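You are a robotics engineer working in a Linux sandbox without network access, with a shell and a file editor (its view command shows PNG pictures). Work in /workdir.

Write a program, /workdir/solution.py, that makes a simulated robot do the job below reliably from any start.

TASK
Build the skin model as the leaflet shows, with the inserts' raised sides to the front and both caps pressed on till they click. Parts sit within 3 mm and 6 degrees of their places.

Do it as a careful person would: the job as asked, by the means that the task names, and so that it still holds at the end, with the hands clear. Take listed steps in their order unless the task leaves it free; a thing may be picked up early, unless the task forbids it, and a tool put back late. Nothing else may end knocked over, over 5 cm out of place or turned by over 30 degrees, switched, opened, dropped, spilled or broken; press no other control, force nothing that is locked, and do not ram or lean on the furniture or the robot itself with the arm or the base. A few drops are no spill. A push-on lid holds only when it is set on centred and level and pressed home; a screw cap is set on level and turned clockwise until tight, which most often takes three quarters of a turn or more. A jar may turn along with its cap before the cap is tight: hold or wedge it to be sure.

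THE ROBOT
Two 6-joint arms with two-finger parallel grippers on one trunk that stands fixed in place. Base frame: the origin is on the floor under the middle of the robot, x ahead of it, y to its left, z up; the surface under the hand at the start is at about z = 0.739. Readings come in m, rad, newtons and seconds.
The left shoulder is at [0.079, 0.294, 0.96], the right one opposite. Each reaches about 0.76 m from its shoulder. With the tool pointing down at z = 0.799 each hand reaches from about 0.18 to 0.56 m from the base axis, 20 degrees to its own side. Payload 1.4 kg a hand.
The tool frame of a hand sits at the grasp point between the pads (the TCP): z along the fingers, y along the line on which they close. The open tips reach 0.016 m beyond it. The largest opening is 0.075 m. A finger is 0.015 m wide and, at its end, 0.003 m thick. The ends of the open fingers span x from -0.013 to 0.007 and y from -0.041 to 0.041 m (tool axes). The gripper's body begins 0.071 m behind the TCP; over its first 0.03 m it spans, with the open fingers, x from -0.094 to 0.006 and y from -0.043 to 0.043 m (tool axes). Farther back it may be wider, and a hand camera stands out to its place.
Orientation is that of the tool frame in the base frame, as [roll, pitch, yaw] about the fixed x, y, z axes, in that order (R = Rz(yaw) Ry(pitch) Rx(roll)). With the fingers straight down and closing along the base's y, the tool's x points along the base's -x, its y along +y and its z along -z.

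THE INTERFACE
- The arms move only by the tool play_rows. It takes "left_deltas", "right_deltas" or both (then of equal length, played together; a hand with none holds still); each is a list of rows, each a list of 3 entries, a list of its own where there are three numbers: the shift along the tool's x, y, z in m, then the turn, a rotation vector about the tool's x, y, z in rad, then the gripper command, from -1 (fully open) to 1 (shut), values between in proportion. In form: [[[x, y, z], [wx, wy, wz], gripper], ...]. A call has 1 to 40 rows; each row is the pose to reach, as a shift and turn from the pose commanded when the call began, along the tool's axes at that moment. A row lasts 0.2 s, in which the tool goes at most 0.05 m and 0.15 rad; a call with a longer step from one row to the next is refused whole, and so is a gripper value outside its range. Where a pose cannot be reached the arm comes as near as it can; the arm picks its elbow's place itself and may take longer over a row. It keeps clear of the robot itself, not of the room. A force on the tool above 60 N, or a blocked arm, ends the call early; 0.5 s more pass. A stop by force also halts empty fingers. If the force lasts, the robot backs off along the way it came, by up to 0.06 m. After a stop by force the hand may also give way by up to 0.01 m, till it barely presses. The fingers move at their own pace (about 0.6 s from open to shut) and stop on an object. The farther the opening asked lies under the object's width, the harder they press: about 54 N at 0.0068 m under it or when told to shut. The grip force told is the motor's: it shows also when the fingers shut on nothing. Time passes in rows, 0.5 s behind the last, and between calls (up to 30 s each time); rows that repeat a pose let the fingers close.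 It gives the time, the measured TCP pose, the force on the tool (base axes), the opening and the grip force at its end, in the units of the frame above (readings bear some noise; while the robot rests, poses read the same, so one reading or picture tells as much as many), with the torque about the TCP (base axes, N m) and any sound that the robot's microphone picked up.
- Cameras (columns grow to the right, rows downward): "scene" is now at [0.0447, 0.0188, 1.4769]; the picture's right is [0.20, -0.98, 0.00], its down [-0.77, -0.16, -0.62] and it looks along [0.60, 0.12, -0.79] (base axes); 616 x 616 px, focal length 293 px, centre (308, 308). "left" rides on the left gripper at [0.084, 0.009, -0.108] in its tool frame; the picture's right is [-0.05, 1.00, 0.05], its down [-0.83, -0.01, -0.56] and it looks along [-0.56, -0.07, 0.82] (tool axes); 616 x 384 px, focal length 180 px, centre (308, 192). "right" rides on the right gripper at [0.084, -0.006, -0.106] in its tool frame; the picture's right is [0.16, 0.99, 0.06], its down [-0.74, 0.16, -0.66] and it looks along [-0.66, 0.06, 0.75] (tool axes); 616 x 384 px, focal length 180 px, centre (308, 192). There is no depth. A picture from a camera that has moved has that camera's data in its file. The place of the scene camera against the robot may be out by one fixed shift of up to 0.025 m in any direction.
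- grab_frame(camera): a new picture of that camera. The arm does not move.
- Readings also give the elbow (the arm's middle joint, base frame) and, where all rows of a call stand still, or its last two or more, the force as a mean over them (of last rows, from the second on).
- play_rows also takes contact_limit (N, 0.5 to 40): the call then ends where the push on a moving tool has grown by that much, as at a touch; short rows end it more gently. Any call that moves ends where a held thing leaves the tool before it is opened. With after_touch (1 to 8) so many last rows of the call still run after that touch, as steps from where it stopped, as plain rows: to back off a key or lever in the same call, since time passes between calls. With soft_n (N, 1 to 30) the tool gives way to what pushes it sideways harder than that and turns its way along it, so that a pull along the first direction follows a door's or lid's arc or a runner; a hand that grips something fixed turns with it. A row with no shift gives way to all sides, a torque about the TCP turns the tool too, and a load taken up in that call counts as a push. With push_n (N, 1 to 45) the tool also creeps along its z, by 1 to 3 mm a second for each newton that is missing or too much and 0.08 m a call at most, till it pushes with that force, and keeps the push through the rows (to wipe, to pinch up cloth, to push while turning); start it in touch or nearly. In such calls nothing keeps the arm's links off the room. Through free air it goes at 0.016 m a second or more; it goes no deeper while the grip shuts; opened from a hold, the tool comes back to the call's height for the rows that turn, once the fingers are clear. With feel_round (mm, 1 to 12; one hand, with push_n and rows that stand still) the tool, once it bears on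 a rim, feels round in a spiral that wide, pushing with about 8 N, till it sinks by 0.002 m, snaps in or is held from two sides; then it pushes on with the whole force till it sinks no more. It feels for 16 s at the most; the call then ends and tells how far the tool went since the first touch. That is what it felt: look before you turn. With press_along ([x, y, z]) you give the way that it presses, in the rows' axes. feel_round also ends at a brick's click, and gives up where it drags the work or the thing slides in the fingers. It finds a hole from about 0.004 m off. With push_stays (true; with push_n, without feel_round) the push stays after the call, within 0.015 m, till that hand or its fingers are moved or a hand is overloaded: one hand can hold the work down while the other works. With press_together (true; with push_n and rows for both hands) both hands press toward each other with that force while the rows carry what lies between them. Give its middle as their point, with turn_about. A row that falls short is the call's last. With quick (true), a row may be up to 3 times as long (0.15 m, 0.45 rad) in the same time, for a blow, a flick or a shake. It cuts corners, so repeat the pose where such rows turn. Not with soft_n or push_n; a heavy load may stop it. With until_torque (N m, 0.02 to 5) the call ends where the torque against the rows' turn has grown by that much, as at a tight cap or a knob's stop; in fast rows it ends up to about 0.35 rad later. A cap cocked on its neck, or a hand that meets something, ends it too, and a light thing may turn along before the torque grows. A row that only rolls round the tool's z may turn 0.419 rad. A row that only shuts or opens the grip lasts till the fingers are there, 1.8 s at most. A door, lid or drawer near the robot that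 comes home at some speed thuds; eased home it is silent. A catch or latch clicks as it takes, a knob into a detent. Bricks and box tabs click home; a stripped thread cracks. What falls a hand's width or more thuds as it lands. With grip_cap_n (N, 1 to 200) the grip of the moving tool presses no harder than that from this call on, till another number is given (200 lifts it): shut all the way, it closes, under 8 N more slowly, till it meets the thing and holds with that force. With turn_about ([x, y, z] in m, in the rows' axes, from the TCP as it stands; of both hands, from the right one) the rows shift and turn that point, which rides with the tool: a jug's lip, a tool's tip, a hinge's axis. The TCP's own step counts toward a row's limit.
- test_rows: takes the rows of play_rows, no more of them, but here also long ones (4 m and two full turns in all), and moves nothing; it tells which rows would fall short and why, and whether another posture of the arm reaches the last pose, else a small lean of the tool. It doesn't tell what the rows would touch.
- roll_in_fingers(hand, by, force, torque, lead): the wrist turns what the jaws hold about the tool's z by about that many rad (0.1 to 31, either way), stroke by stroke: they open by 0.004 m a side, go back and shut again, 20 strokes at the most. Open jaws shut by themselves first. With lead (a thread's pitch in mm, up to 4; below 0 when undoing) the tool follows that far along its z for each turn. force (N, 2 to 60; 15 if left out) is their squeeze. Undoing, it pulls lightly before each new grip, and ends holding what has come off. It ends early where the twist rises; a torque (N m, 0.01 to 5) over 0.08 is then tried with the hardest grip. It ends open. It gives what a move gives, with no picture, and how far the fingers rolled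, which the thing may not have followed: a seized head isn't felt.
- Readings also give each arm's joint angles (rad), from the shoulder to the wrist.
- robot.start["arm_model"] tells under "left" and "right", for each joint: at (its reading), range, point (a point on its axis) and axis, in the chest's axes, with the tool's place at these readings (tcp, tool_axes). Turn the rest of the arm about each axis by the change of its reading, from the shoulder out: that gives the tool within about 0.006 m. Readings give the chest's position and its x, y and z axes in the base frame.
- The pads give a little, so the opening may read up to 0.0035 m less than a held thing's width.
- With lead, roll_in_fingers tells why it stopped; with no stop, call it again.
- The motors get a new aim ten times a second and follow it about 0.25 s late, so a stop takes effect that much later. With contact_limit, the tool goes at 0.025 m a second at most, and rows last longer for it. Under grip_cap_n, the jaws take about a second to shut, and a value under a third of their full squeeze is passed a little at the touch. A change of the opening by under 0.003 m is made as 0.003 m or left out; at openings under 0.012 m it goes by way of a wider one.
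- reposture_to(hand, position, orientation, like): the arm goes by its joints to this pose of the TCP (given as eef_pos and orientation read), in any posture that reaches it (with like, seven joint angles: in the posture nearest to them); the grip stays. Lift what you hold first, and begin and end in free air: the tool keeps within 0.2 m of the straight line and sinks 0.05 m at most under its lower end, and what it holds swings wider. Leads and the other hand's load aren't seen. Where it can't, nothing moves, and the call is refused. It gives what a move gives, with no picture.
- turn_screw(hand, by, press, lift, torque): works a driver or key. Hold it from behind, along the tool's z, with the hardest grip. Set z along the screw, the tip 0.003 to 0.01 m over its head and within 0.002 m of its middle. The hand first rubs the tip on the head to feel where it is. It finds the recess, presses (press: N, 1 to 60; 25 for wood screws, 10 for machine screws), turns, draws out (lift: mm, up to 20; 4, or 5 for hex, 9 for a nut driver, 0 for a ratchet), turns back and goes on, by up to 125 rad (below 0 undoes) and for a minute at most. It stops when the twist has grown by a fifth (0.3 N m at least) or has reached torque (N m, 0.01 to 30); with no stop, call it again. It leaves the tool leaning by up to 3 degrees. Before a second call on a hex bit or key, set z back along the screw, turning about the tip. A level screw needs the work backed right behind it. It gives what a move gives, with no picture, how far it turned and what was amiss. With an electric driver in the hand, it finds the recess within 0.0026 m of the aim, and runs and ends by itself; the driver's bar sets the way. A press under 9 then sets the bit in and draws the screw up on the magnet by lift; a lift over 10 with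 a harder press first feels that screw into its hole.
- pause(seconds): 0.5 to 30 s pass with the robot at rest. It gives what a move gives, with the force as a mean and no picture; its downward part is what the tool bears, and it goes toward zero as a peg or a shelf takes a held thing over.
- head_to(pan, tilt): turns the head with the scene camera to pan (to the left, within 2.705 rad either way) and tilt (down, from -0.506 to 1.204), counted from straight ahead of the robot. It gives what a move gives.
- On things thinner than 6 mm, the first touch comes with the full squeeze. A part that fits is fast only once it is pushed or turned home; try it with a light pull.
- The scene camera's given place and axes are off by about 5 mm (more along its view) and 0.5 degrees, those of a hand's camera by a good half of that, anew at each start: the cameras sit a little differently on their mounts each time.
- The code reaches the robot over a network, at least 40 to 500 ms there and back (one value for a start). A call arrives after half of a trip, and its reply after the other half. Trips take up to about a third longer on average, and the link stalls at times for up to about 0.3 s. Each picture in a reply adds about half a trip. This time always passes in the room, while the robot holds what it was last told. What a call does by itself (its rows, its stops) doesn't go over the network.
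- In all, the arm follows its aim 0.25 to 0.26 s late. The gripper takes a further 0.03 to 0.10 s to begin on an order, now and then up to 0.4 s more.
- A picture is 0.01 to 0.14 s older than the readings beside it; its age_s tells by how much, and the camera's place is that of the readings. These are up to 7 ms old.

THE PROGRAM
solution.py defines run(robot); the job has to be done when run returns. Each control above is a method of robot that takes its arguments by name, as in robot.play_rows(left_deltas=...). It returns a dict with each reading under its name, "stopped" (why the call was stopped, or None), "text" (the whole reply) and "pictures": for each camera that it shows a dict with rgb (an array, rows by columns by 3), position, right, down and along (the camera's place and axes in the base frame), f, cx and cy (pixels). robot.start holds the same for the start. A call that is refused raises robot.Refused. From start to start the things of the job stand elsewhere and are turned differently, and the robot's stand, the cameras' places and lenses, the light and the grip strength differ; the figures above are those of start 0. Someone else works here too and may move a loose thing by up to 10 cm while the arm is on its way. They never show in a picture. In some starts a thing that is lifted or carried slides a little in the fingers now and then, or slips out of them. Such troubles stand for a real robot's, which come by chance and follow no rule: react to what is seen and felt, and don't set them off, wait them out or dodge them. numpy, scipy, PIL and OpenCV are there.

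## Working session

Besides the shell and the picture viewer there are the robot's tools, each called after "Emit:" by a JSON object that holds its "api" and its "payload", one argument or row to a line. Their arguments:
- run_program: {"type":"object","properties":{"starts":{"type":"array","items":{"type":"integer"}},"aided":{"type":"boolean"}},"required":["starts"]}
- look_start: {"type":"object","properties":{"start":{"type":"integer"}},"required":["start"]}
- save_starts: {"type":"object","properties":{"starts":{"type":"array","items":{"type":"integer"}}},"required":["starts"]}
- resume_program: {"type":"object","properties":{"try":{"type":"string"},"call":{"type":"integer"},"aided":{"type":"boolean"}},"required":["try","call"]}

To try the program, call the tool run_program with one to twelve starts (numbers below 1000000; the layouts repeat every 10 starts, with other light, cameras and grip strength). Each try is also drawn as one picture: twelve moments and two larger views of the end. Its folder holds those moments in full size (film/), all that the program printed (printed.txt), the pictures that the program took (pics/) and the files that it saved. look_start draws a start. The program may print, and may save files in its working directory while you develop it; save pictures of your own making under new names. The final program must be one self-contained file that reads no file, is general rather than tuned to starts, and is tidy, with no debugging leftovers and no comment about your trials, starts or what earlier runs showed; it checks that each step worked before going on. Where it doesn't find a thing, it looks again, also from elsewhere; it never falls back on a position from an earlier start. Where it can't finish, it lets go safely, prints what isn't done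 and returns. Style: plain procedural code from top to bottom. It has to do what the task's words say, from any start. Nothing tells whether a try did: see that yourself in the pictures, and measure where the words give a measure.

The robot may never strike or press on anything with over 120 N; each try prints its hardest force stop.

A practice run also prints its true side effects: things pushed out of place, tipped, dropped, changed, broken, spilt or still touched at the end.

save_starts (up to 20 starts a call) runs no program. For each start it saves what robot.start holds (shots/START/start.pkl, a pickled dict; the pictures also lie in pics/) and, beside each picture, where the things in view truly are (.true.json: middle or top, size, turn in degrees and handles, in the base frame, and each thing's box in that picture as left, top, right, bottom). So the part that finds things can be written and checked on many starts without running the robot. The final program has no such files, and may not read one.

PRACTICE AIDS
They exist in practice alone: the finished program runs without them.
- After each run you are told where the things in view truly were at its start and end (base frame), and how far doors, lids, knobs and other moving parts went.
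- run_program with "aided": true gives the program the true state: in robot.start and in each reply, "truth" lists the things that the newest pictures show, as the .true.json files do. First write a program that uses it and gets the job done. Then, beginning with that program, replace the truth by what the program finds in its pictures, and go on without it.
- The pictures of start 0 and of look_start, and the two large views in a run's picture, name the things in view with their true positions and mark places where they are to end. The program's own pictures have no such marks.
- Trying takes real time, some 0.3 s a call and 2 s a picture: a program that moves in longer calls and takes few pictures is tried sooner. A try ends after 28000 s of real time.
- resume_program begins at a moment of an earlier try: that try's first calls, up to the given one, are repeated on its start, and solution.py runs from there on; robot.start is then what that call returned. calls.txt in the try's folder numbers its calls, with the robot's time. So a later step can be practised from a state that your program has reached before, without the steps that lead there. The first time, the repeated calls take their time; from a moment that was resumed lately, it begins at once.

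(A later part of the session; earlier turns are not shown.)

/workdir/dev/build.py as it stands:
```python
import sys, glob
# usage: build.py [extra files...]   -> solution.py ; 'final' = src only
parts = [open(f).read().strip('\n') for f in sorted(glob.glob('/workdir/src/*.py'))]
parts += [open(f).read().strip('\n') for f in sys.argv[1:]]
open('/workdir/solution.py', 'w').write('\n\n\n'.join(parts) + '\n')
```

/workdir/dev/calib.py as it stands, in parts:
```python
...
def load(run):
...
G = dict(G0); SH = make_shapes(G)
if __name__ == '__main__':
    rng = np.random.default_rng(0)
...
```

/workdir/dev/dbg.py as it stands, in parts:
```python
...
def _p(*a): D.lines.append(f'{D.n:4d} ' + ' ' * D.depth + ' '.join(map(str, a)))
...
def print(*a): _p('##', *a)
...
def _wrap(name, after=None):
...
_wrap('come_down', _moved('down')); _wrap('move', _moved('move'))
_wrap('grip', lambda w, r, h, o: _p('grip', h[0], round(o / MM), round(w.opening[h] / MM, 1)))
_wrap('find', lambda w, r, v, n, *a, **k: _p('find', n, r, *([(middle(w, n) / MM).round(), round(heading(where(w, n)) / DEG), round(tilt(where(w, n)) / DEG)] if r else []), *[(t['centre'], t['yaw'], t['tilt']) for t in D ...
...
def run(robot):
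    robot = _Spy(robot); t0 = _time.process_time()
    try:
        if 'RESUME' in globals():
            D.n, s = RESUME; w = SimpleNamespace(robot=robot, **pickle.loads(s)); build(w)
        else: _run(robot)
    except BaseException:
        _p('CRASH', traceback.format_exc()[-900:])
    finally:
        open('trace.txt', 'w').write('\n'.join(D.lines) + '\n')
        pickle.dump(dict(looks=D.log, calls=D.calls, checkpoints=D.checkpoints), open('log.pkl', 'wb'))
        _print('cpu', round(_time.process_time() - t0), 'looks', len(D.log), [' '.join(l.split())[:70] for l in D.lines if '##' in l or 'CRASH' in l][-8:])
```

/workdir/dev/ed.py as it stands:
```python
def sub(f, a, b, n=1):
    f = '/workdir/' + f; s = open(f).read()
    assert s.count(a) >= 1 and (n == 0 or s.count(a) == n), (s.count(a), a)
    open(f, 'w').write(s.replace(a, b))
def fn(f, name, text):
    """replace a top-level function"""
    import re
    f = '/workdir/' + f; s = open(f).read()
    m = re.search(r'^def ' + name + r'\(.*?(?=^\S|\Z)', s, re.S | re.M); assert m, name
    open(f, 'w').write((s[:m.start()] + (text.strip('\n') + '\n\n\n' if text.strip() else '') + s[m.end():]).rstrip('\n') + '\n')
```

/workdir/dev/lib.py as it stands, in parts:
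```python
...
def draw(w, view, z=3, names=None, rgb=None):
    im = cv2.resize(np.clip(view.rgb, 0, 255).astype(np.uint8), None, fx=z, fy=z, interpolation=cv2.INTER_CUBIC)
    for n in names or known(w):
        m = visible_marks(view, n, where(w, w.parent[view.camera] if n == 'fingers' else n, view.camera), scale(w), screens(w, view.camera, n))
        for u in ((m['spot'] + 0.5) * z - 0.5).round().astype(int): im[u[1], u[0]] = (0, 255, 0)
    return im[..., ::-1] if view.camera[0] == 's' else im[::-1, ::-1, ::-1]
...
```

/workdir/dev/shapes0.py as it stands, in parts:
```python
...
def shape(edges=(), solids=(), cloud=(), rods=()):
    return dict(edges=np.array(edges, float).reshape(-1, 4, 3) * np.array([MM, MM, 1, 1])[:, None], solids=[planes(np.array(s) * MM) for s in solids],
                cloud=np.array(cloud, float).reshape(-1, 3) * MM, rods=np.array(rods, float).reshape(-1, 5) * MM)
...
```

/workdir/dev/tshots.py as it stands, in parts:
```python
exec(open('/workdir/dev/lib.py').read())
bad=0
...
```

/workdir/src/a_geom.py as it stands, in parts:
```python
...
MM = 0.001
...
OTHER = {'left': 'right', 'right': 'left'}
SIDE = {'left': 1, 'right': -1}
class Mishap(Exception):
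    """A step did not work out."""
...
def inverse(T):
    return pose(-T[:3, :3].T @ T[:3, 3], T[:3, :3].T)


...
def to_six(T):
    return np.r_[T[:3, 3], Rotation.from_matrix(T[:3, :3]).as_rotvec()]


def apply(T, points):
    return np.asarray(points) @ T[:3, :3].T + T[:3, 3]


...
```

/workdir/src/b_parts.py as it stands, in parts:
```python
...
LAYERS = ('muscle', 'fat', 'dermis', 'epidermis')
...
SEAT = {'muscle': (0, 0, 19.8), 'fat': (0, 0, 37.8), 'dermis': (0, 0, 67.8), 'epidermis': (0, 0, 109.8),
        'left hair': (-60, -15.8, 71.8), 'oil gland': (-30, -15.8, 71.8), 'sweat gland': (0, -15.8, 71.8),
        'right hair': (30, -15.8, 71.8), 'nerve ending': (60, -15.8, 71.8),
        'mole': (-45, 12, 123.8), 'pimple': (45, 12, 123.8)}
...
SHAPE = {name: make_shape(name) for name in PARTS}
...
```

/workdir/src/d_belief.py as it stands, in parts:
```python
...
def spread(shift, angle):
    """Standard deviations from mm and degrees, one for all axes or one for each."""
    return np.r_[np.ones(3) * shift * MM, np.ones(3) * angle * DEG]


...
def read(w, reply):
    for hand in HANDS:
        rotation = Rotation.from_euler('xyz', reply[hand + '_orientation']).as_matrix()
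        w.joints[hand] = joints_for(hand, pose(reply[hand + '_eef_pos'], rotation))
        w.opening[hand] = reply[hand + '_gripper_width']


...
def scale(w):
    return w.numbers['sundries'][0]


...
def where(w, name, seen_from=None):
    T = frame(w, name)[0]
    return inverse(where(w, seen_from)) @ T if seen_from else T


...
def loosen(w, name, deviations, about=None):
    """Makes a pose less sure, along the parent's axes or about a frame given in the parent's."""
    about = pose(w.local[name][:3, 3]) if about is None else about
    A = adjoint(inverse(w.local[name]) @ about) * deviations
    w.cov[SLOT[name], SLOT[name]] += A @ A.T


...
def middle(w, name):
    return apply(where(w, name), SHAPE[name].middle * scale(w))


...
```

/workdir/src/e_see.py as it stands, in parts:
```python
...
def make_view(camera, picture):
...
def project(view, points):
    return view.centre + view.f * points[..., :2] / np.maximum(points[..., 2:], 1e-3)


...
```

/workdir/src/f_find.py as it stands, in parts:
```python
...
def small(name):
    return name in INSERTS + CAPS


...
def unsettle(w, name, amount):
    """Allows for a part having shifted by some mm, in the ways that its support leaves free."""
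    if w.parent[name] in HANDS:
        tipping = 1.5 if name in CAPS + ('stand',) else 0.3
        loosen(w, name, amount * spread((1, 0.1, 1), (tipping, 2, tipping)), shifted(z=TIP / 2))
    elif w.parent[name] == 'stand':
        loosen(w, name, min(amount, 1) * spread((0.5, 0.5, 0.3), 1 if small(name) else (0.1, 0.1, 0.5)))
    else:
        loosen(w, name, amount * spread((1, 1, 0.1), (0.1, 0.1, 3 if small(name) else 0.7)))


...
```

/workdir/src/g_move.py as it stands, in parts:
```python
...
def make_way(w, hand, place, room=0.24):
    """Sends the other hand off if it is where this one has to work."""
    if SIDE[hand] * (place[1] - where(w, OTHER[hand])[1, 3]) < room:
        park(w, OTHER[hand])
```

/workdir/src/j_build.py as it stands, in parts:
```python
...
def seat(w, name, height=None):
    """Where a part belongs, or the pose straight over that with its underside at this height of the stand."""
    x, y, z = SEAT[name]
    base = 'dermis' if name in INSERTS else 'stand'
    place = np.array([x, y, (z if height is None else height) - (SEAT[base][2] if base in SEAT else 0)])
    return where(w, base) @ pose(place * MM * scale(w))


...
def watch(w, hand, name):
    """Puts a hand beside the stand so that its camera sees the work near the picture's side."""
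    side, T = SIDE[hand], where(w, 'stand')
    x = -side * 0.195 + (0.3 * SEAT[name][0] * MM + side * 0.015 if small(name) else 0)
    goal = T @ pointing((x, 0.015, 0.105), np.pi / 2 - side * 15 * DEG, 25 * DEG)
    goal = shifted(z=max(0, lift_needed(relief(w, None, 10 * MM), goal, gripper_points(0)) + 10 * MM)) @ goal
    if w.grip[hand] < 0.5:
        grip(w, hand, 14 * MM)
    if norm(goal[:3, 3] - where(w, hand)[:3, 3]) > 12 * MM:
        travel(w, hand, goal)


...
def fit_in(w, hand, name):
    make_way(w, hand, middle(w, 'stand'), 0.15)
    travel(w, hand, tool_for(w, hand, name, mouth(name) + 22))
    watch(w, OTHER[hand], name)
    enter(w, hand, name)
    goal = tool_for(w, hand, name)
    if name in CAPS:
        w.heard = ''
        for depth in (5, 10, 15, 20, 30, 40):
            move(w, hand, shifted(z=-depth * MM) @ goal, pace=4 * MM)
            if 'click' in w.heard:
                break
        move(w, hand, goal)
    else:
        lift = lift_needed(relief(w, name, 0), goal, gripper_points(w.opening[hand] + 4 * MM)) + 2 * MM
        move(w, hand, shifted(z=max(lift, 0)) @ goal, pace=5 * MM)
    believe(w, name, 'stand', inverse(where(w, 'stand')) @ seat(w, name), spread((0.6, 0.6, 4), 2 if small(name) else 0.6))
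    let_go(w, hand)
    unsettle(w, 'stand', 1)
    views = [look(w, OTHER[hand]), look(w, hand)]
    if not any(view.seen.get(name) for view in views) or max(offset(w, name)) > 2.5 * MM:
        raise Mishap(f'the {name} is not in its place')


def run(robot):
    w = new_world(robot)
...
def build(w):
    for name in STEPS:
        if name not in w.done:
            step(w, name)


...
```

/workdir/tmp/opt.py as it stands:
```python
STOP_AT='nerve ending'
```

```bash
cd /workdir && awk '$1>=37' runs/011_start0/trace.txt | cut -c1-170 | head -120
```

```text
  37   move l [458. 355. 773.] err [ -6.6  -1.2 -14.8] 1.9 F [ 1.  0. -2.]  
  37 fit_in left muscle
  37  park right
  38   down r [ 251. -502.  993.] err [ 0.7 -1.7 -2.7] 0.6 F [ 0. -2.  1.]  
  39  down l [318.  16. 905.] err [-1.4  1.6 -3.3] 0.8 F [-0.  1.  0.] rel [-1.7 -1.7 18.  -0.7  0.3 -0.2] 
  39  watch right muscle
  40   grip r 14 14.5
  41   down r [ 325. -174.  864.] err [0.3 1.1 2.8] 0.4 F [ 1. -0.  2.]  
  41  enter left muscle
  41   line_up left muscle
  42    look r musc+ stan+ epid+
  43    look l musc+(0.97 0.97 4.0 x2 n432) stan+
  44    down l [321.  15. 894.] err [ 0.8 -0.5 -0.2] 0.2 F [-1.  0.  1.] rel [ 0.6  0.8  5.6  0.  -0.2  0.1] 
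  45    down l [321.  15. 896.] err [0.4 0.  1.2] 0.4 F [-1. -0. -0.] rel [-0.2  0.4  7.1  0.1  0.4  0. ] 
  46    look r musc+ stan+ epid+
  47    look l musc+ stan+
  48    down l [319.  15. 894.] err [-1.2 -0.4 -0.5] 0.2 F [-1. -1.  2.] rel [ 0.4 -1.3  5.3 -0.2 -0.   0.1] 
  49    down l [320.  15. 895.] err [-0.1 -0.   0.8] 0.3 F [-1.  1.  1.] rel [ 0.  -0.   6.6  0.2  0.1  0.2] 
  50    look r musc+ stan+ epid+
  51    look l musc+ stan+
  52   down l [322.  15. 876.] err [  1.7  -0.2 -18.7] 0.7 F [0. 0. 1.] rel [ -0.2   1.9 -12.9   0.7   0.1  -0.2] deeper
  53  move l [321.  13. 784.] err [ 0.8  0.7 -0.8] 0.6 F [-0. -0.  1.] rel [  -0.8    0.9 -104.3    0.4    0.5    0.1] 
  53  let_go left
  54   grip l 59 59.4
  55   move l [319.  17. 808.] err [ -3.    3.4 -10.7] 1.1 F [ 1. -2. -2.]  
  56  look r musc+ stan+ epid+
  57  look l musc+ stan+ epid+(0.82 0.85 2.9 x3 n245)
  57 ==== STEP fat t 152.2
  57 bring_stand
  57 fetch fat
  57  locate fat
  58   down l [574. 365. 827.] err [ 1.6 -1.7 -0.1] 0.3 F [ 2. -0.  2.]  
  59   grip l 75 75.1
  60   look l fat+ derm+
  60  pick fat left
  61   down l [548. 364. 792.] err [-0.9 -0.7 -1. ] 0.3 F [2. 1. 1.]  
  62   grip l 74 75.1
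  63   look l fat+ derm+
  64   down l [548. 365. 769.] err [-0.9  0.2  1.3] 0.5 F [-4. -0.  1.]  
  65   grip l 0 49.6
  66   move l [548. 365. 783.] err [ -2.4  -0.  -11.5] 1.2 F [-2. -1. -1.]  
  66 fit_in left fat
  67  down l [323.  24. 915.] err [ 0.2 -0.1 -1.3] 0.2 F [-1. -0. -0.] rel [ 0.1  0.1 19.9 -0.2 -0.  -0.1] 
  67  watch right fat
  67  enter left fat
  67   line_up left fat
  68    look r fat+ musc+ stan+ epid+
  69    look l fat+ musc+ stan+
  70    down l [323.  23. 901.] err [-1.  -0.4  0. ] 0.4 F [-0. -0.  0.] rel [ 0.6 -1.   5.8  0.1 -0.3  0.3] 
  71    down l [324.  24. 901.] err [-0.  -0.2  0.6] 0.4 F [-0. -1.  0.] rel [ 0.1 -0.   6.4 -0.   0.3 -0.2] 
  72    look r fat+(0.57 0.85 1.5 x3 n355) musc+ stan+ epid+
  73    look l fat+(0.99 0.97 4.0 x2 n396) musc+ stan+
  74   down l [326.  24. 894.] err [ 1.6 -0.  -6.3] 0.6 F [ 2. -3. 10.] rel [ 0.1  1.9 -0.5  0.4 -0.3  0.3] deeper
  75   down l [325.  23. 900.] err [ 0.9 -0.1 -0.9] 0.3 F [-1.  0.  0.] rel [ 0.1  0.9  4.9 -0.1  0.  -0.3] 
  76   down l [324.  23. 884.] err [ -0.2  -0.5 -16.9] 0.3 F [-0. -0.  0.] rel [  0.3  -0.1 -11.1  -0.1  -0.3   0. ] deeper
  77  move l [322.  23. 805.] err [-0.7  0.1  1.5] 0.6 F [-0. -0.  1.] rel [ -0.1  -1.  -89.4  -0.5  -0.1  -0.1] 
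  77  let_go left
  78   grip l 60 59.7
  79   move l [320.  27. 830.] err [ -3.1   3.8 -11. ] 1.2 F [-0. -0. -0.]  
  80  look r fat+ musc+ stan+ epid+
  81  look l fat+ musc+ stan+
  81 ==== STEP dermis t 206.2
  81 bring_stand
  81 fetch dermis
  81  locate dermis
  82   down l [653. 363. 835.] err [ 1.4 -0.6  4. ] 0.1 F [-1. -1.  2.]  
  83   grip l 75 74.8
  84   look l derm+
  84  pull dermis
  85   down l [671. 361. 807.] err [ 0.1 -0.6 -0.4] 0.1 F [-1. -0.  2.]  
  86   look l derm+
  87   down l [672. 362. 783.] err [ 0.2 -0.2  0.4] 0.2 F [ 1. -0.  2.]  
  88   move l [617. 361. 782.] err [ 3.  -1.6 -0.3] 0.7 F [ 5. -1. -1.]  
  89   move l [612. 361. 800.] err [ -6.4  -1.2 -18.1] 1.5 F [ 0.  0. -2.]  
  89  locate dermis
  90   down l [603. 365. 831.] err [ 0.   0.2 -1.7] 0.4 F [2. 0. 1.]  
  91   look l derm+
  91  pick dermis left
  92   down l [584. 374. 802.] err [ 0.8 -1.4  0.3] 0.4 F [-0. -1.  1.]  
  93   grip l 74 74.8
  94   look l derm+
  95   down l [580. 376. 774.] err [-2.7  0.5 -3. ] 0.7 F [-8. -0.  1.]  
  96   down l [583. 375. 774.] err [ 0.1  0.  -2.2] 0.3 F [-4. -1.  0.]  
  97   down l [581. 375. 771.] err [-2.2 -0.  -5.6] 0.4 F [ 6. -1. -0.]  
  98   grip l 0 49.9
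  99   move l [581. 376. 796.] err [-1.6 -0.2 -4.4] 0.7 F [ 7.  0. -2.]  
  99 fit_in left dermis
 100  down l [325.  35. 927.] err [ 0.3 -1.5  5.4] 0.8 F [ 0. -2.  1.] rel [ 1.9  0.5 26.8  0.5 -0.6 -0. ] 
 100  watch right dermis
 100  enter left dermis
 100   line_up left dermis
 101    look r derm+ fat+ musc+ stan+ epid+
 102    look l derm+ fat+ musc-(0.78 0.00 1.0 x3 n41) stan+
 103    down l [325.  38. 900.] err [0.1 0.7 0.1] 0.1 F [-1.  0. -0.] rel [-0.7  0.   5.9 -0.1 -0.   0. ] 
 104    down l [325.  37. 901.] err [0.3 0.1 1. ] 0.1 F [-0.  0. -0.] rel [-0.1  0.2  6.7  0.   0.1 -0. ] 
 105    look r derm+ fat+ musc+ stan+ epid+
 106    look l derm+ fat+ musc-(0.81 0.00 0.9 x3 n43) stan+
 107   down l [324.  37. 879.] err [ -0.3  -0.4 -20.1] 0.2 F [ 0. -0. -0.] rel [  0.3  -0.2 -14.3  -0.1   0.   -0.1] deeper
 108  move l [324.  37. 832.] err [-0.3  0.   0.8] 0.2 F [ 0.  0. -0.] rel [ -0.   -0.4 -61.3  -0.1  -0.   -0.2] 
 108  let_go left
 109   grip l 60 59.7
 110   move l [322.  40. 856.] err [ -2.6   3.2 -11.3] 1.2 F [ 0. -1. -1.]  
 111  look r derm+ fat+ musc+ stan+ epid+
 112  look l derm+ fat+ musc-(0.42 0.05 0.5 x3 n73) stan+
 112 ==== STEP nerve ending t 272.0
 112 CRASH Traceback (most recent call last):
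  File "solution.py", line 1443, in run
    else: _run(robot)
          ~~~~^^^^^^^
  File "solution.py", line 1354, in run
    build(w)
    ~~~~~^^^
  File "solution.py", line 1360, in build
    step(w, name)
    ~~~~^^^^^^^^^
  File "solution.py", line 1435, in step
    if name == globals().get('STOP_AT'): raise KeyboardInterrupt
                                         ^^^^^^^^^^^^^^^^^^^^^^^
KeyboardInterrupt
```

```bash
cd /workdir && cat > dev/mk.py <<'EOF'
# usage: mk.py [run=runs/011_start0] [step='nerve ending'] [stop=name]  -> builds debug solution
import sys, pickle, os
a = dict(x.split('=', 1) for x in sys.argv[1:])
s = ''
if 'run' in a:
    cp = pickle.load(open(a['run'] + '/log.pkl', 'rb'))['checkpoints']
    n = [n for n, (name, _) in cp.items() if name == a['step']][int(a.get('k', 0))]
    import zlib, base64
    s += f"import zlib, base64\nRESUME = ({n}, zlib.decompress(base64.b64decode({base64.b64encode(zlib.compress(cp[n][1]))!r})))\n"
    print('resume at call', n)
if 'stop' in a: s += f"STOP_AT = {a['stop']!r}\n"
if 'extra' in a: s += open(a['extra']).read()
open('/workdir/tmp/opt.py', 'w').write(s)
os.system('cd /workdir && python dev/build.py dev/dbg.py tmp/opt.py')
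EOF
python - <<'EOF'
import sys; sys.path.insert(0,'/workdir/dev')
from ed import *
sub('dev/dbg.py', "    except BaseException:\n", "    except KeyboardInterrupt: pass\n    except BaseException:\n")
EOF
python dev/mk.py run=runs/011_start0 step='nerve ending'
```

```text
resume at call 112
```

Emit:
{"api": "resume_program", "payload": {
  "try": "011_start0",
  "call": 112,
  "aided": true
}}

```text
start 0: the program ran to its end; ended at 374 s after 51 calls; force stops 0; side effects: none; picture: runs/012_start0/film.png
truly, at the start (base frame, m): skin model stand middle [0.517, 0.113, 0.803], turned -83.0 degrees; muscle layer middle [0.471, 0.369, 0.752], turned -90.0 degrees; fat layer middle [0.555, 0.368, 0.757], turned -92.0 degrees; dermis layer middle [0.64, 0.367, 0.763], turned -90.0 degrees; epidermis layer middle [0.625, -0.178, 0.75], turned -91.0 degrees; hair follicle insert middle [0.54, -0.104, 0.782], turned -86.0 degrees; oil gland insert middle [0.461, -0.254, 0.761], turned -93.0 degrees; sweat gland insert middle [0.461, -0.154, 0.761], turned -93.0 degrees; hair follicle insert middle [0.541, -0.253, 0.782], turned -91.0 degrees; nerve ending insert middle [0.461, -0.205, 0.761], turned -92.0 degrees; mole cap middle [0.54, -0.154, 0.751], turned -90.0 degrees; pimple cap middle [0.541, -0.204, 0.751], turned -90.0 degrees; blue plug middle [0.42, -0.415, 0.745], turned 82.0 degrees; blue plug middle [0.421, -0.389, 0.745], turned 83.0 degrees; yellow plug middle [0.445, -0.432, 0.745], turned -71.0 degrees; yellow plug middle [0.447, -0.373, 0.745], turned 84.0 degrees
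truly, at the end (base frame, m): skin model stand middle [0.334, 0.022, 0.803], turned -90.0 degrees; muscle layer middle [0.334, 0.023, 0.767], turned -90.0 degrees; fat layer middle [0.334, 0.023, 0.79], turned -90.0 degrees; dermis layer middle [0.334, 0.023, 0.825], turned -90.0 degrees; epidermis layer middle [0.625, -0.178, 0.75], turned -91.0 degrees; hair follicle insert middle [0.54, -0.104, 0.782], turned -86.0 degrees; oil gland insert middle [0.461, -0.254, 0.761], turned -93.0 degrees; sweat gland insert middle [0.461, -0.154, 0.761], turned -93.0 degrees; hair follicle insert middle [0.541, -0.253, 0.782], turned -91.0 degrees; nerve ending insert middle [0.319, -0.035, 0.827], turned -91.0 degrees; mole cap middle [0.54, -0.154, 0.751], turned -90.0 degrees; pimple cap middle [0.541, -0.204, 0.751], turned -90.0 degrees; insert tray middle [0.54, -0.179, 0.745], turned -90.0 degrees; orange plug middle [0.524, -0.328, 0.745], turned 84.0 degrees; green plug middle [0.498, -0.343, 0.745], turned -88.0 degrees; yellow plug middle [0.447, -0.373, 0.745], turned 84.0 degrees
cpu 4 looks 20 ['137 ## MISHAP the nerve ending is not in its place', '151 ## MISHAP the nerve ending could not be taken', '163 ## MISHAP the nerve ending could not be taken', '163 CRASH Traceback (most recent call last): File "solution.py", line ']
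```

```bash
cd /workdir && awk '$1<=138' runs/012_start0/trace.txt | cut -c1-190; ls runs/012_start0/pics | head -30 | tr '\n' ' '
cat > dev/ov.py <<'EOF'
# usage: ov.py run out zoom call[:crop] ... ; draws belief (after) over pictures. crop = part name or x0,y0,x1,y1 ; prefix b for before, r raw
exec(open('/workdir/dev/lib.py').read())
run_, out, z = sys.argv[1], sys.argv[2], int(sys.argv[3])
L = {l[0]: l for l in pickle.load(open(run_ + '/log.pkl', 'rb'))['looks']}
def load_view(run_, n, cam):
    first = min(L)
    fs = sorted(glob.glob(f'{run_}/pics/*_{cam}.png'), key=lambda f: int(os.path.basename(f).split('_')[0]))
    fs = [f for f in fs if int(os.path.basename(f).split('_')[0]) > 0]
    k = [m for m in sorted(L) if L[m][1] == cam].index(n)
    f = fs[len(fs) - len([m for m in L if L[m][1] == cam]) + k]
    p = json.load(open(f[:-4] + '.json')); p['rgb'] = cv2.imread(f)[..., ::-1]
    return make_view(cam + ' camera', p)
if __name__ == '__main__':
    ims = []
    for a in sys.argv[4:]:
        a, _, crop = a.partition(':'); mode = a[0] if a[0] in 'br' else ''; n = int(a.lstrip('br'))
        _, cam, before, after, truth = L[n]
        w = SimpleNamespace(**pickle.loads(before if mode == 'b' else after)); v = load_view(run_, n, cam)
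        im = draw(w, v, z, ['fingers'] if mode == 'r' and cam != 'scene' else None)
        if crop:
            if crop[0].isdigit(): x0, y0, x1, y1 = [int(c) * z for c in crop.split(',')]
            else:
                name, _, r = crop.partition(','); r = int(r or 50) * z
                u = project(v, apply(where(w, name, v.camera), SHAPE[name].middle))
                u = (u if cam == 'scene' else v.size - 1 - u) * z
                x0, y0 = np.maximum(u - r, 0).astype(int); x1, y1 = x0 + 2 * r, y0 + 2 * r
            im = im[y0:y1, x0:x1]
        ims.append(im)
    h, wd = max(i.shape[0] for i in ims), max(i.shape[1] for i in ims); cols = max(1, min(len(ims), 1700 // wd))
    W = np.zeros((h * -(-len(ims) // cols), wd * cols, 3), np.uint8)
    for k, i in enumerate(ims): W[k // cols * h:k // cols * h + i.shape[0], k % cols * wd:k % cols * wd + i.shape[1]] = i
    cv2.imwrite(out, W)
EOF
```

```text
 112 ==== STEP nerve ending t 0
 112 bring_stand
 112 fetch nerve ending
 112  locate nerve ending
 113   down r [ 474. -202.  830.] err [ 0.1  1.2 -1. ] 0.6 F [ 0. -0.  2.]  
 114   grip r 75 74.8
 115   look r stan+ epid+
 115   find nerve ending True [ 446. -200.  766.] -91 0 ([0.461, -0.205, 0.761], -92.0, 0)
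 115  pick nerve ending right
 116   down r [ 442. -201.  809.] err [-0.1 -0.6 -2. ] 0.4 F [0. 1. 2.]  
 117   grip r 45 44.7
 118   look r stan+ epid+ nerv+
 119   down r [ 442. -202.  783.] err [ 0.7 -1.6 -0.8] 0.4 F [-0.  0.  2.]  
 120   grip r 0 20.3
 121   move r [ 436. -204.  794.] err [ -6.8  -1.9 -13.8] 1.5 F [-0.  0. -2.]  
 121 fit_in right nerve ending
 121  park left
 122   down l [251. 499. 994.] err [ 1.2 -0.9 -1.9] 0.7 F [0. 1. 2.]  
 123  down r [307. -36. 900.] err [ 0.9  0.3 -3.1] 0.5 F [ 0. -0.  2.] rel [-0.2  1.2 18.2  0.4 -0.3  0. ] 
 123  watch left nerve ending
 124   grip l 14 13.9
 125   down l [334. 185. 859.] err [1.  1.  1.8] 0.6 F [ 0. -2. -0.]  
 125  enter right nerve ending
 125   line_up right nerve ending
 126    look l derm+ fat+ musc+ stan+ nerv+
 127    look r derm+ fat+ musc+ stan+ nerv+
 128    down r [303. -37. 890.] err [-0.7 -0.8  0.8] 0.3 F [0. 0. 1.] rel [ 0.8 -0.8  6.6 -0.1  0.2 -0.2] 
 129    down r [303. -36. 889.] err [-0.6  0.4 -0.4] 0.2 F [2. 1. 1.] rel [-0.3 -0.5  5.4  0.  -0.1 -0.1] 
 130    look l derm+ fat+ musc+ stan+ nerv+
 131    look r derm+ fat+ musc+ stan+ nerv+
 132   down r [303. -37. 876.] err [ -0.4  -0.6 -13. ] 0.2 F [1. 2. 2.] rel [ 0.6 -0.3 -7.2  0.1 -0.1  0.1] deeper
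 133  move r [303. -37. 866.] err [-0.2 -0.2  0.7] 0.2 F [ 0. -1.  1.] rel [  0.4  -0.2 -18.    0.2  -0.1  -0. ] 
 133  let_go right
 134   grip r 30 30.2
 135   move r [301. -40. 889.] err [ -2.2  -3.2 -10.8] 1.3 F [-0. -0. -2.]  
 136  look l derm+ fat+ musc+ stan+ nerv-(0.85 0.11 2.3 x3 n63)
 137  look r derm+ fat+ musc+ stan+ nerv+(0.70 0.70 2.5 x2 n59)
 137 ## MISHAP the nerve ending is not in its place
 137 bring_stand
 137 fetch nerve ending
 137  locate nerve ending
 137   park left
 138    down l [251. 500. 994.] err [ 1.2 -0.4 -1.8] 0.5 F [2. 1. 1.]  

140_left.json 140_left.png 143_right.json 143_right.png 147_right.json 147_right.png 156_left.json 156_left.png 157_right.json 157_right.png 160_left.json 160_left.png 161_right.json 161_right.png 167_left.json 167_left.png 168_right.json 168_right.png 173_right.json 173_right.png 175_right.json 175_right.png 177_right.json 177_right.png 179_right.json 179_right.png 181_right.json 181_right.png 183_right.json 183_right.png 
```

```bash
cd /workdir && export OMP_NUM_THREADS=1 && python dev/ov.py runs/012_start0 tmp/a.png 4 "130:nerve ending,65" "131:nerve ending,65" "r137:nerve ending,65" "136:nerve ending,65" "137:nerve ending,65" "118:nerve ending,65"
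```

```text
(no output)
```

View /workdir/tmp/a.png

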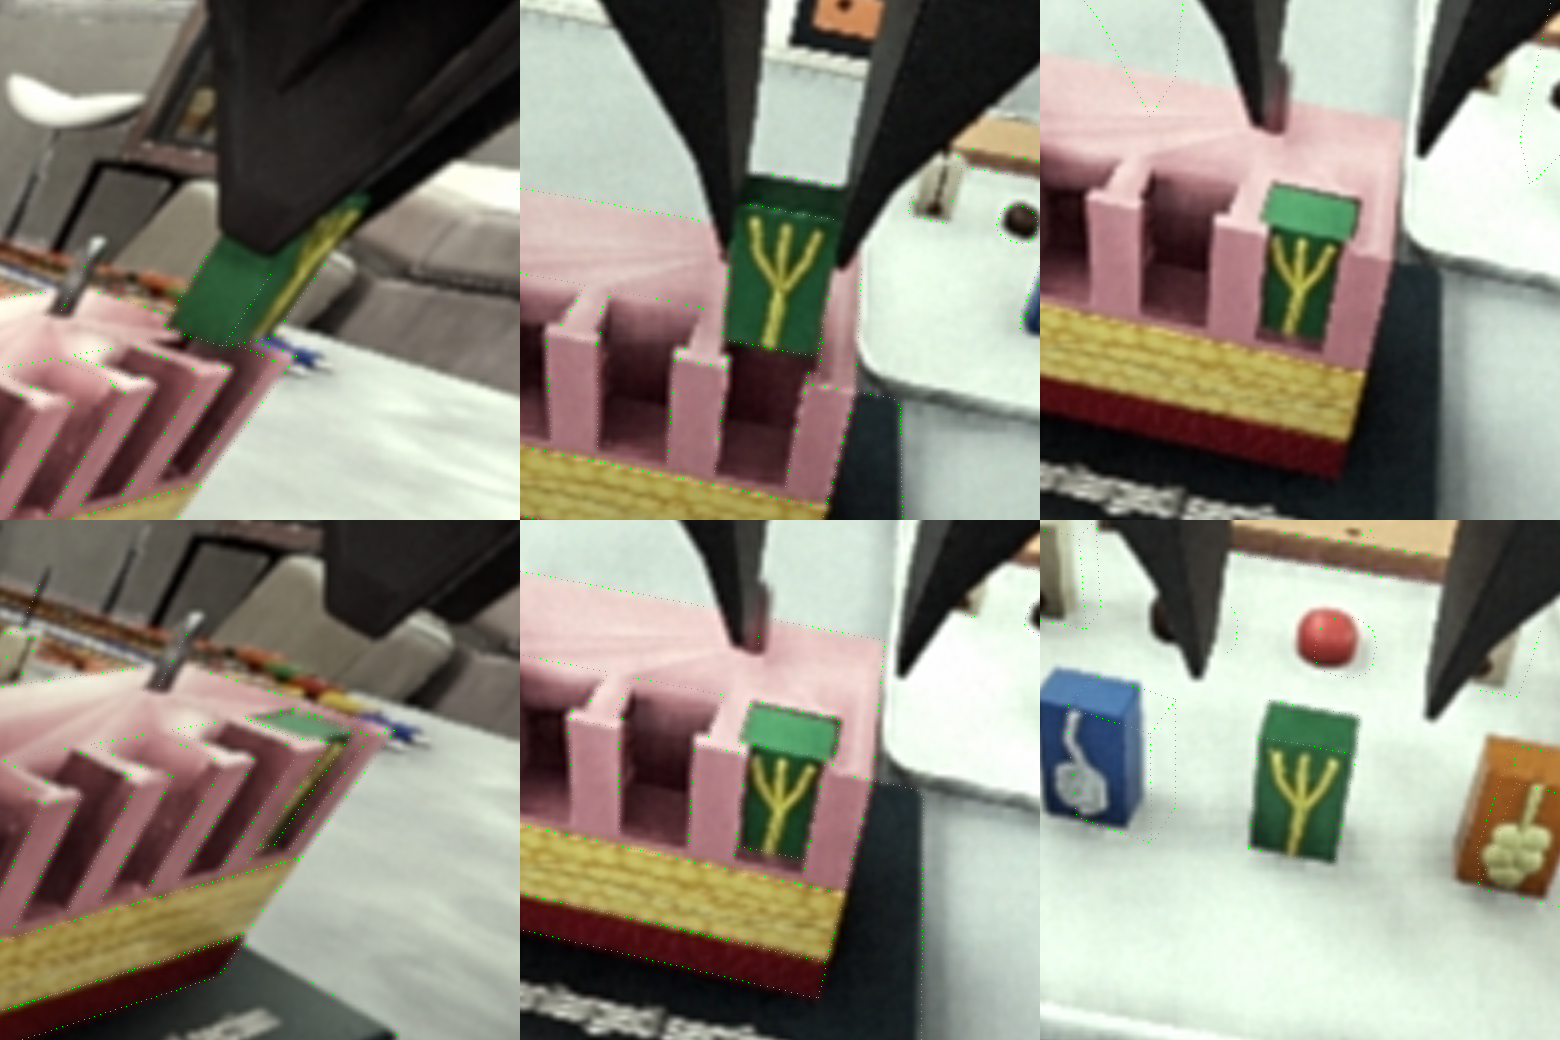

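```bash
cd /workdir && export OMP_NUM_THREADS=1 && cat > /tmp/q.py <<'EOF'
import sys; sys.argv=['', 'runs/012_start0', '', '1']; __name__='x'
exec(open('/workdir/dev/ov.py').read())
for n in (136,137):
  for k in (2,3):
    w = SimpleNamespace(**pickle.loads(L[n][k])); name='nerve ending'
    print(n,k,to_six(inverse(seat(w,name))@where(w,name))/spread(1,1), [ (to_six(inverse(seat(w,m))@where(w,m))/spread(1,1)) for m in LAYERS[:3]], scale(w), w.numbers['sundries'])
print([t for t in L[137][4] if 'nerve' in t['name'] or 'dermis' in t['name']])
EOF
python /tmp/q.py
```

```text
136 2 [ 0. -0.  0.  0.  0.  0.] [array([-0.49,  0.31, -0.24,  0.01, -0.07, -0.52]), array([-0.73,  0.28, -0.13, -0.1 , -0.02,  0.06]), array([-0.67,  0.38, -0.2 ,  0.04, -0.1 , -0.04])] 0.9686653764288262 [0.97 0.27 0.37 0.32 0.   0.  ]
136 3 [-0.02 -0.02 -0.01  0.01 -0.01 -0.01] [array([-0.47,  0.31, -0.21,  0.01, -0.07, -0.53]), array([-0.69,  0.27, -0.08, -0.11, -0.03,  0.06]), array([-0.65,  0.38, -0.18,  0.03, -0.1 , -0.03])] 0.968655962880165 [0.97 0.27 0.37 0.32 0.   0.  ]
137 2 [-0.02 -0.02 -0.01  0.01 -0.01 -0.01] [array([-0.47,  0.31, -0.21,  0.01, -0.07, -0.53]), array([-0.69,  0.27, -0.08, -0.11, -0.03,  0.06]), array([-0.65,  0.38, -0.18,  0.03, -0.1 , -0.03])] 0.968655962880165 [0.97 0.27 0.37 0.32 0.   0.  ]
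137 3 [-0.16 -1.62  3.06  1.32 -0.    0.51] [array([-0.45,  0.33, -0.2 ,  0.01, -0.08, -0.52]), array([-0.68,  0.28, -0.05, -0.13, -0.03,  0.06]), array([-0.65,  0.39, -0.17,  0.04, -0.09, -0.03])] 0.9685075564948501 [0.97 0.27 0.37 0.32 0.   0.  ]
[{'name': 'dermis layer', 'centre': [0.334, 0.023, 0.825], 'size': [0.155, 0.05, 0.041], 'yaw': -90.0, 'tilt': 0, 'foot_top_z': [0.805, 0.845]}, {'name': 'epidermis layer', 'centre': [0.625, -0.178, 0.75], 'size': [0.155, 0.05, 0.014], 'yaw': -91.0, 'tilt': 0, 'foot_top_z': [0.743, 0.756]}, {'name': 'nerve ending insert', 'centre': [0.319, -0.035, 0.827], 'size': [0.021, 0.013, 0.036], 'yaw': -91.0, 'tilt': 0, 'foot_top_z': [0.809, 0.845]}]
```

```bash
cd /workdir && export OMP_NUM_THREADS=1 PYTHONPATH=/workdir/dev && python - <<'EOF'
from ed import *
sub('src/j_build.py', "spread((0.6, 0.6, 4), 2 if small(name) else 0.6))", "spread((0.25, 0.25, 5), 0.7))")
sub('src/j_build.py', """        raise Mishap(f'the {name} is not in its place')
""", """        raise Mishap(f'the {name} is not in its place')
    if small(name):
        w.sure.discard(name)
""")
sub('src/f_find.py', "loosen(w, name, min(amount, 1) * spread((0.5, 0.5, 0.3), 1 if small(name) else (0.1, 0.1, 0.5)))", "loosen(w, name, spread(0.15, 1) if small(name) else spread((0.5, 0.5, 0.3), (0.1, 0.1, 0.5)))")
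sub('dev/dbg.py', "_wrap('grip',", "_wrap('offset', lambda w, r, n: w.parent[n] == 'stand' and _p('offset', np.array(r) / MM))\n_wrap('grip',")
EOF
python dev/mk.py run=runs/011_start0 step='nerve ending'
```

```text
resume at call 112
```

Emit:
{"api": "resume_program", "payload": {
  "try": "011_start0",
  "call": 112,
  "aided": true
}}

```text
start 0: the program ran to its end; ended at 493 s after 115 calls; force stops 0; side effects: skin hair a is still touched; picture: runs/013_start0/film.png
truly, at the start (base frame, m): skin model stand middle [0.517, 0.113, 0.803], turned -83.0 degrees; muscle layer middle [0.471, 0.369, 0.752], turned -90.0 degrees; fat layer middle [0.555, 0.368, 0.757], turned -92.0 degrees; dermis layer middle [0.64, 0.367, 0.763], turned -90.0 degrees; epidermis layer middle [0.625, -0.178, 0.75], turned -91.0 degrees; hair follicle insert middle [0.54, -0.104, 0.782], turned -86.0 degrees; oil gland insert middle [0.461, -0.254, 0.761], turned -93.0 degrees; sweat gland insert middle [0.461, -0.154, 0.761], turned -93.0 degrees; hair follicle insert middle [0.541, -0.253, 0.782], turned -91.0 degrees; nerve ending insert middle [0.461, -0.205, 0.761], turned -92.0 degrees; mole cap middle [0.54, -0.154, 0.751], turned -90.0 degrees; pimple cap middle [0.541, -0.204, 0.751], turned -90.0 degrees; blue plug middle [0.42, -0.415, 0.745], turned 82.0 degrees; blue plug middle [0.421, -0.389, 0.745], turned 83.0 degrees; yellow plug middle [0.445, -0.432, 0.745], turned -71.0 degrees; yellow plug middle [0.447, -0.373, 0.745], turned 84.0 degrees
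truly, at the end (base frame, m): skin model stand middle [0.334, 0.022, 0.803], turned -90.0 degrees; muscle layer middle [0.334, 0.023, 0.767], turned -90.0 degrees; fat layer middle [0.334, 0.023, 0.79], turned -90.0 degrees; dermis layer middle [0.334, 0.023, 0.825], turned -90.0 degrees; epidermis layer middle [0.625, -0.178, 0.75], turned -91.0 degrees; hair follicle insert middle [0.32, 0.08, 0.911], turned -91.0 degrees; oil gland insert middle [0.318, 0.053, 0.827], turned -90.0 degrees; sweat gland insert middle [0.318, 0.023, 0.827], turned -90.0 degrees; hair follicle insert middle [0.318, -0.006, 0.848], turned -90.0 degrees; nerve ending insert middle [0.318, -0.035, 0.827], turned -90.0 degrees; mole cap middle [0.54, -0.154, 0.751], turned -90.0 degrees; pimple cap middle [0.541, -0.204, 0.751], turned -90.0 degrees; layer tray middle [0.554, 0.368, 0.745], turned -91.0 degrees; insert tray middle [0.54, -0.179, 0.745], turned -90.0 degrees
cpu 8 looks 38 ['227 ## MISHAP the right arm did not get where it was sent', '227 CRASH ry: r = f(w, *a, **k) ~^^^^^^^^^^^^ File "solution.py", line']
```

```bash
cd /workdir && grep -E "STEP|deeper|offset|!!|find|##" runs/013_start0/trace.txt | cut -c1-190; awk '$1>=222' runs/013_start0/trace.txt | cut -c1-250 | head -14
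```

```text
 112 ==== STEP nerve ending t 0
 115   find nerve ending True [ 446. -200.  767.] -92 0 ([0.461, -0.205, 0.761], -92.0, 0)
 133   down r [301. -37. 877.] err [ -1.1  -0.2 -13.9] 0.3 F [0. 0. 0.] rel [ 0.  -0.8 -8.1  0.2  0.2  0. ] deeper
 138  offset [ 0.26 -0.49]
 138 ==== STEP sweat gland t 327.5
 141   find sweat gland True [ 448. -157.  762.] -92 0 ([0.461, -0.154, 0.761], -93.0, 0)
 156   down r [302.  23. 877.] err [ -0.3  -0.1 -10.2] 0.7 F [ 0. -0.  2.] rel [-0.2  0.  -4.4  0.4  0.5 -0.3] deeper
 161  offset [0.19 0.11]
 161 ==== STEP oil gland t 369.6
 164   find oil gland True [ 447. -254.  765.] -92 1 ([0.461, -0.254, 0.761], -93.0, 0)
 187   down r [302.  50. 875.] err [ -0.5   0.3 -12.5] 0.2 F [-0.  0.  1.] rel [-0.5 -0.4 -6.7  0.   0.2 -0.2] deeper
 192  offset [0.37 1.28]
 192 ==== STEP right hair t 424.1
 195   find right hair True [ 530. -253.  757.] -89 0 ([0.54, -0.104, 0.782], -86.0, 0) ([0.541, -0.253, 0.782], -91.0, 0)
 210   down r [302.  -8. 872.] err [ -0.8   0.5 -13.4] 0.2 F [ 0. -1.  1.] rel [-0.6 -0.6 -7.5  0.2  0.1 -0.1] deeper
 215  offset [ 0.22 -0.25]
 215 ==== STEP left hair t 466.1
 218   find left hair True [ 529. -104.  759.] -87 0 ([0.54, -0.104, 0.782], -86.0, 0) ([0.318, -0.006, 0.848], -90.0, 0)
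 226  !! None ['right hand out of reach, approached as far as the arm can: row 22 (row 22: the arm would meet the other arm; short by 0.004 m and 0.0 rad)']
 227 ## MISHAP the right arm did not get where it was sent
 222   down r [ 525. -104.  782.] err [0.8 0.1 3.4] 0.3 F [ 1. -0.  1.]  
 223   down r [ 525. -103.  780.] err [0.7 0.7 1.7] 0.3 F [ 0. -2.  1.]  
 224   grip r 0 20.3
 225   move r [ 515. -107.  783.] err [ -8.7  -3.1 -20.3] 2.0 F [ 0.  0. -2.]  
 225 fit_in right left hair
 226  !! None ['right hand out of reach, approached as far as the arm can: row 22 (row 22: the arm would meet the other arm; short by 0.004 m and 0.0 rad)']
 227 ## MISHAP the right arm did not get where it was sent
 227 CRASH ry: r = f(w, *a, **k)
             ~^^^^^^^^^^^^
  File "solution.py", line 1327, in fit_in
    travel(w, hand, tool_for(w, hand, name, mouth(name) + 22))
    ~~~~~~^^^^^^^^^^^^^^^^^^^^^^^^^^^^^^^^^^^^^^^^^^^^^^^^^^^^
  File "solution.py", line 971, in travel
    come_down(w, hand, goal, [within_reach(w, hand, shifted(z=first) @ start), within_reach(w, hand, shifted(z=last) @ goal)])
```

```bash
cd /workdir && export OMP_NUM_THREADS=1 PYTHONPATH=/workdir/dev && python - <<'EOF'
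from ed import *
sub('src/j_build.py', "0.3 * SEAT[name][0] * MM", "0.45 * SEAT[name][0] * MM")
sub('src/j_build.py', """    make_way(w, hand, middle(w, 'stand'), 0.15)
""", """    if SIDE[hand] * (where(w, hand)[1, 3] - middle(w, 'stand')[1]) > 0:
        watch(w, OTHER[hand], name)
""")
EOF
python dev/mk.py run=runs/013_start0 step='left hair'; tail -3 runs/013_start0/calls.txt; head -3 runs/013_start0/calls.txt
```

```text
resume at call 215
225 487.5 s play_rows
226 492.6 s play_rows
227 493.4 s reposture_to
1 1.3 s head_to
2 7.5 s play_rows
3 10.8 s play_rows
```

Emit:
{"api": "resume_program", "payload": {
  "try": "013_start0",
  "call": 215,
  "aided": true
}}

```text
start 0: the program ran to its end; ended at 721 s after 134 calls; force stops 0; side effects: the hand isn't clear of skin pimple; picture: runs/014_start0/film.png
truly, at the start (base frame, m): skin model stand middle [0.517, 0.113, 0.803], turned -83.0 degrees; muscle layer middle [0.471, 0.369, 0.752], turned -90.0 degrees; fat layer middle [0.555, 0.368, 0.757], turned -92.0 degrees; dermis layer middle [0.64, 0.367, 0.763], turned -90.0 degrees; epidermis layer middle [0.625, -0.178, 0.75], turned -91.0 degrees; hair follicle insert middle [0.54, -0.104, 0.782], turned -86.0 degrees; oil gland insert middle [0.461, -0.254, 0.761], turned -93.0 degrees; sweat gland insert middle [0.461, -0.154, 0.761], turned -93.0 degrees; hair follicle insert middle [0.541, -0.253, 0.782], turned -91.0 degrees; nerve ending insert middle [0.461, -0.205, 0.761], turned -92.0 degrees; mole cap middle [0.54, -0.154, 0.751], turned -90.0 degrees; pimple cap middle [0.541, -0.204, 0.751], turned -90.0 degrees; blue plug middle [0.42, -0.415, 0.745], turned 82.0 degrees; blue plug middle [0.421, -0.389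, 0.745], turned 83.0 degrees; yellow plug middle [0.445, -0.432, 0.745], turned -71.0 degrees; yellow plug middle [0.447, -0.373, 0.745], turned 84.0 degrees
truly, at the end (base frame, m): skin model stand middle [0.334, 0.022, 0.803], turned -90.0 degrees; muscle layer middle [0.334, 0.023, 0.767], turned -90.0 degrees; fat layer middle [0.334, 0.023, 0.79], turned -90.0 degrees; dermis layer middle [0.333, 0.023, 0.825], turned -90.0 degrees; epidermis layer middle [0.334, 0.023, 0.852], turned -90.0 degrees; hair follicle insert middle [0.318, 0.081, 0.848], turned -90.0 degrees; oil gland insert middle [0.318, 0.053, 0.827], turned -90.0 degrees; sweat gland insert middle [0.318, 0.023, 0.827], turned -90.0 degrees; hair follicle insert middle [0.318, -0.006, 0.848], turned -90.0 degrees; nerve ending insert middle [0.318, -0.035, 0.827], turned -90.0 degrees; mole cap middle [0.345, 0.066, 0.867], turned -53.0 degrees; pimple cap middle [0.345, -0.021, 0.867], turned -57.0 degrees; insert tray middle [0.541, -0.177, 0.745], turned -90.0 degrees; layer tray middle [0.554, 0.368, 0.745], turned -91.0 degrees; green plug middle [0.498, -0.343, 0.745], turned -88.0 degrees; red plug middle [0.472, -0.358, 0.745], turned -80.0 degrees
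cpu 8 looks 38 ['263 ## MISHAP the fingers missed the epidermis']
```

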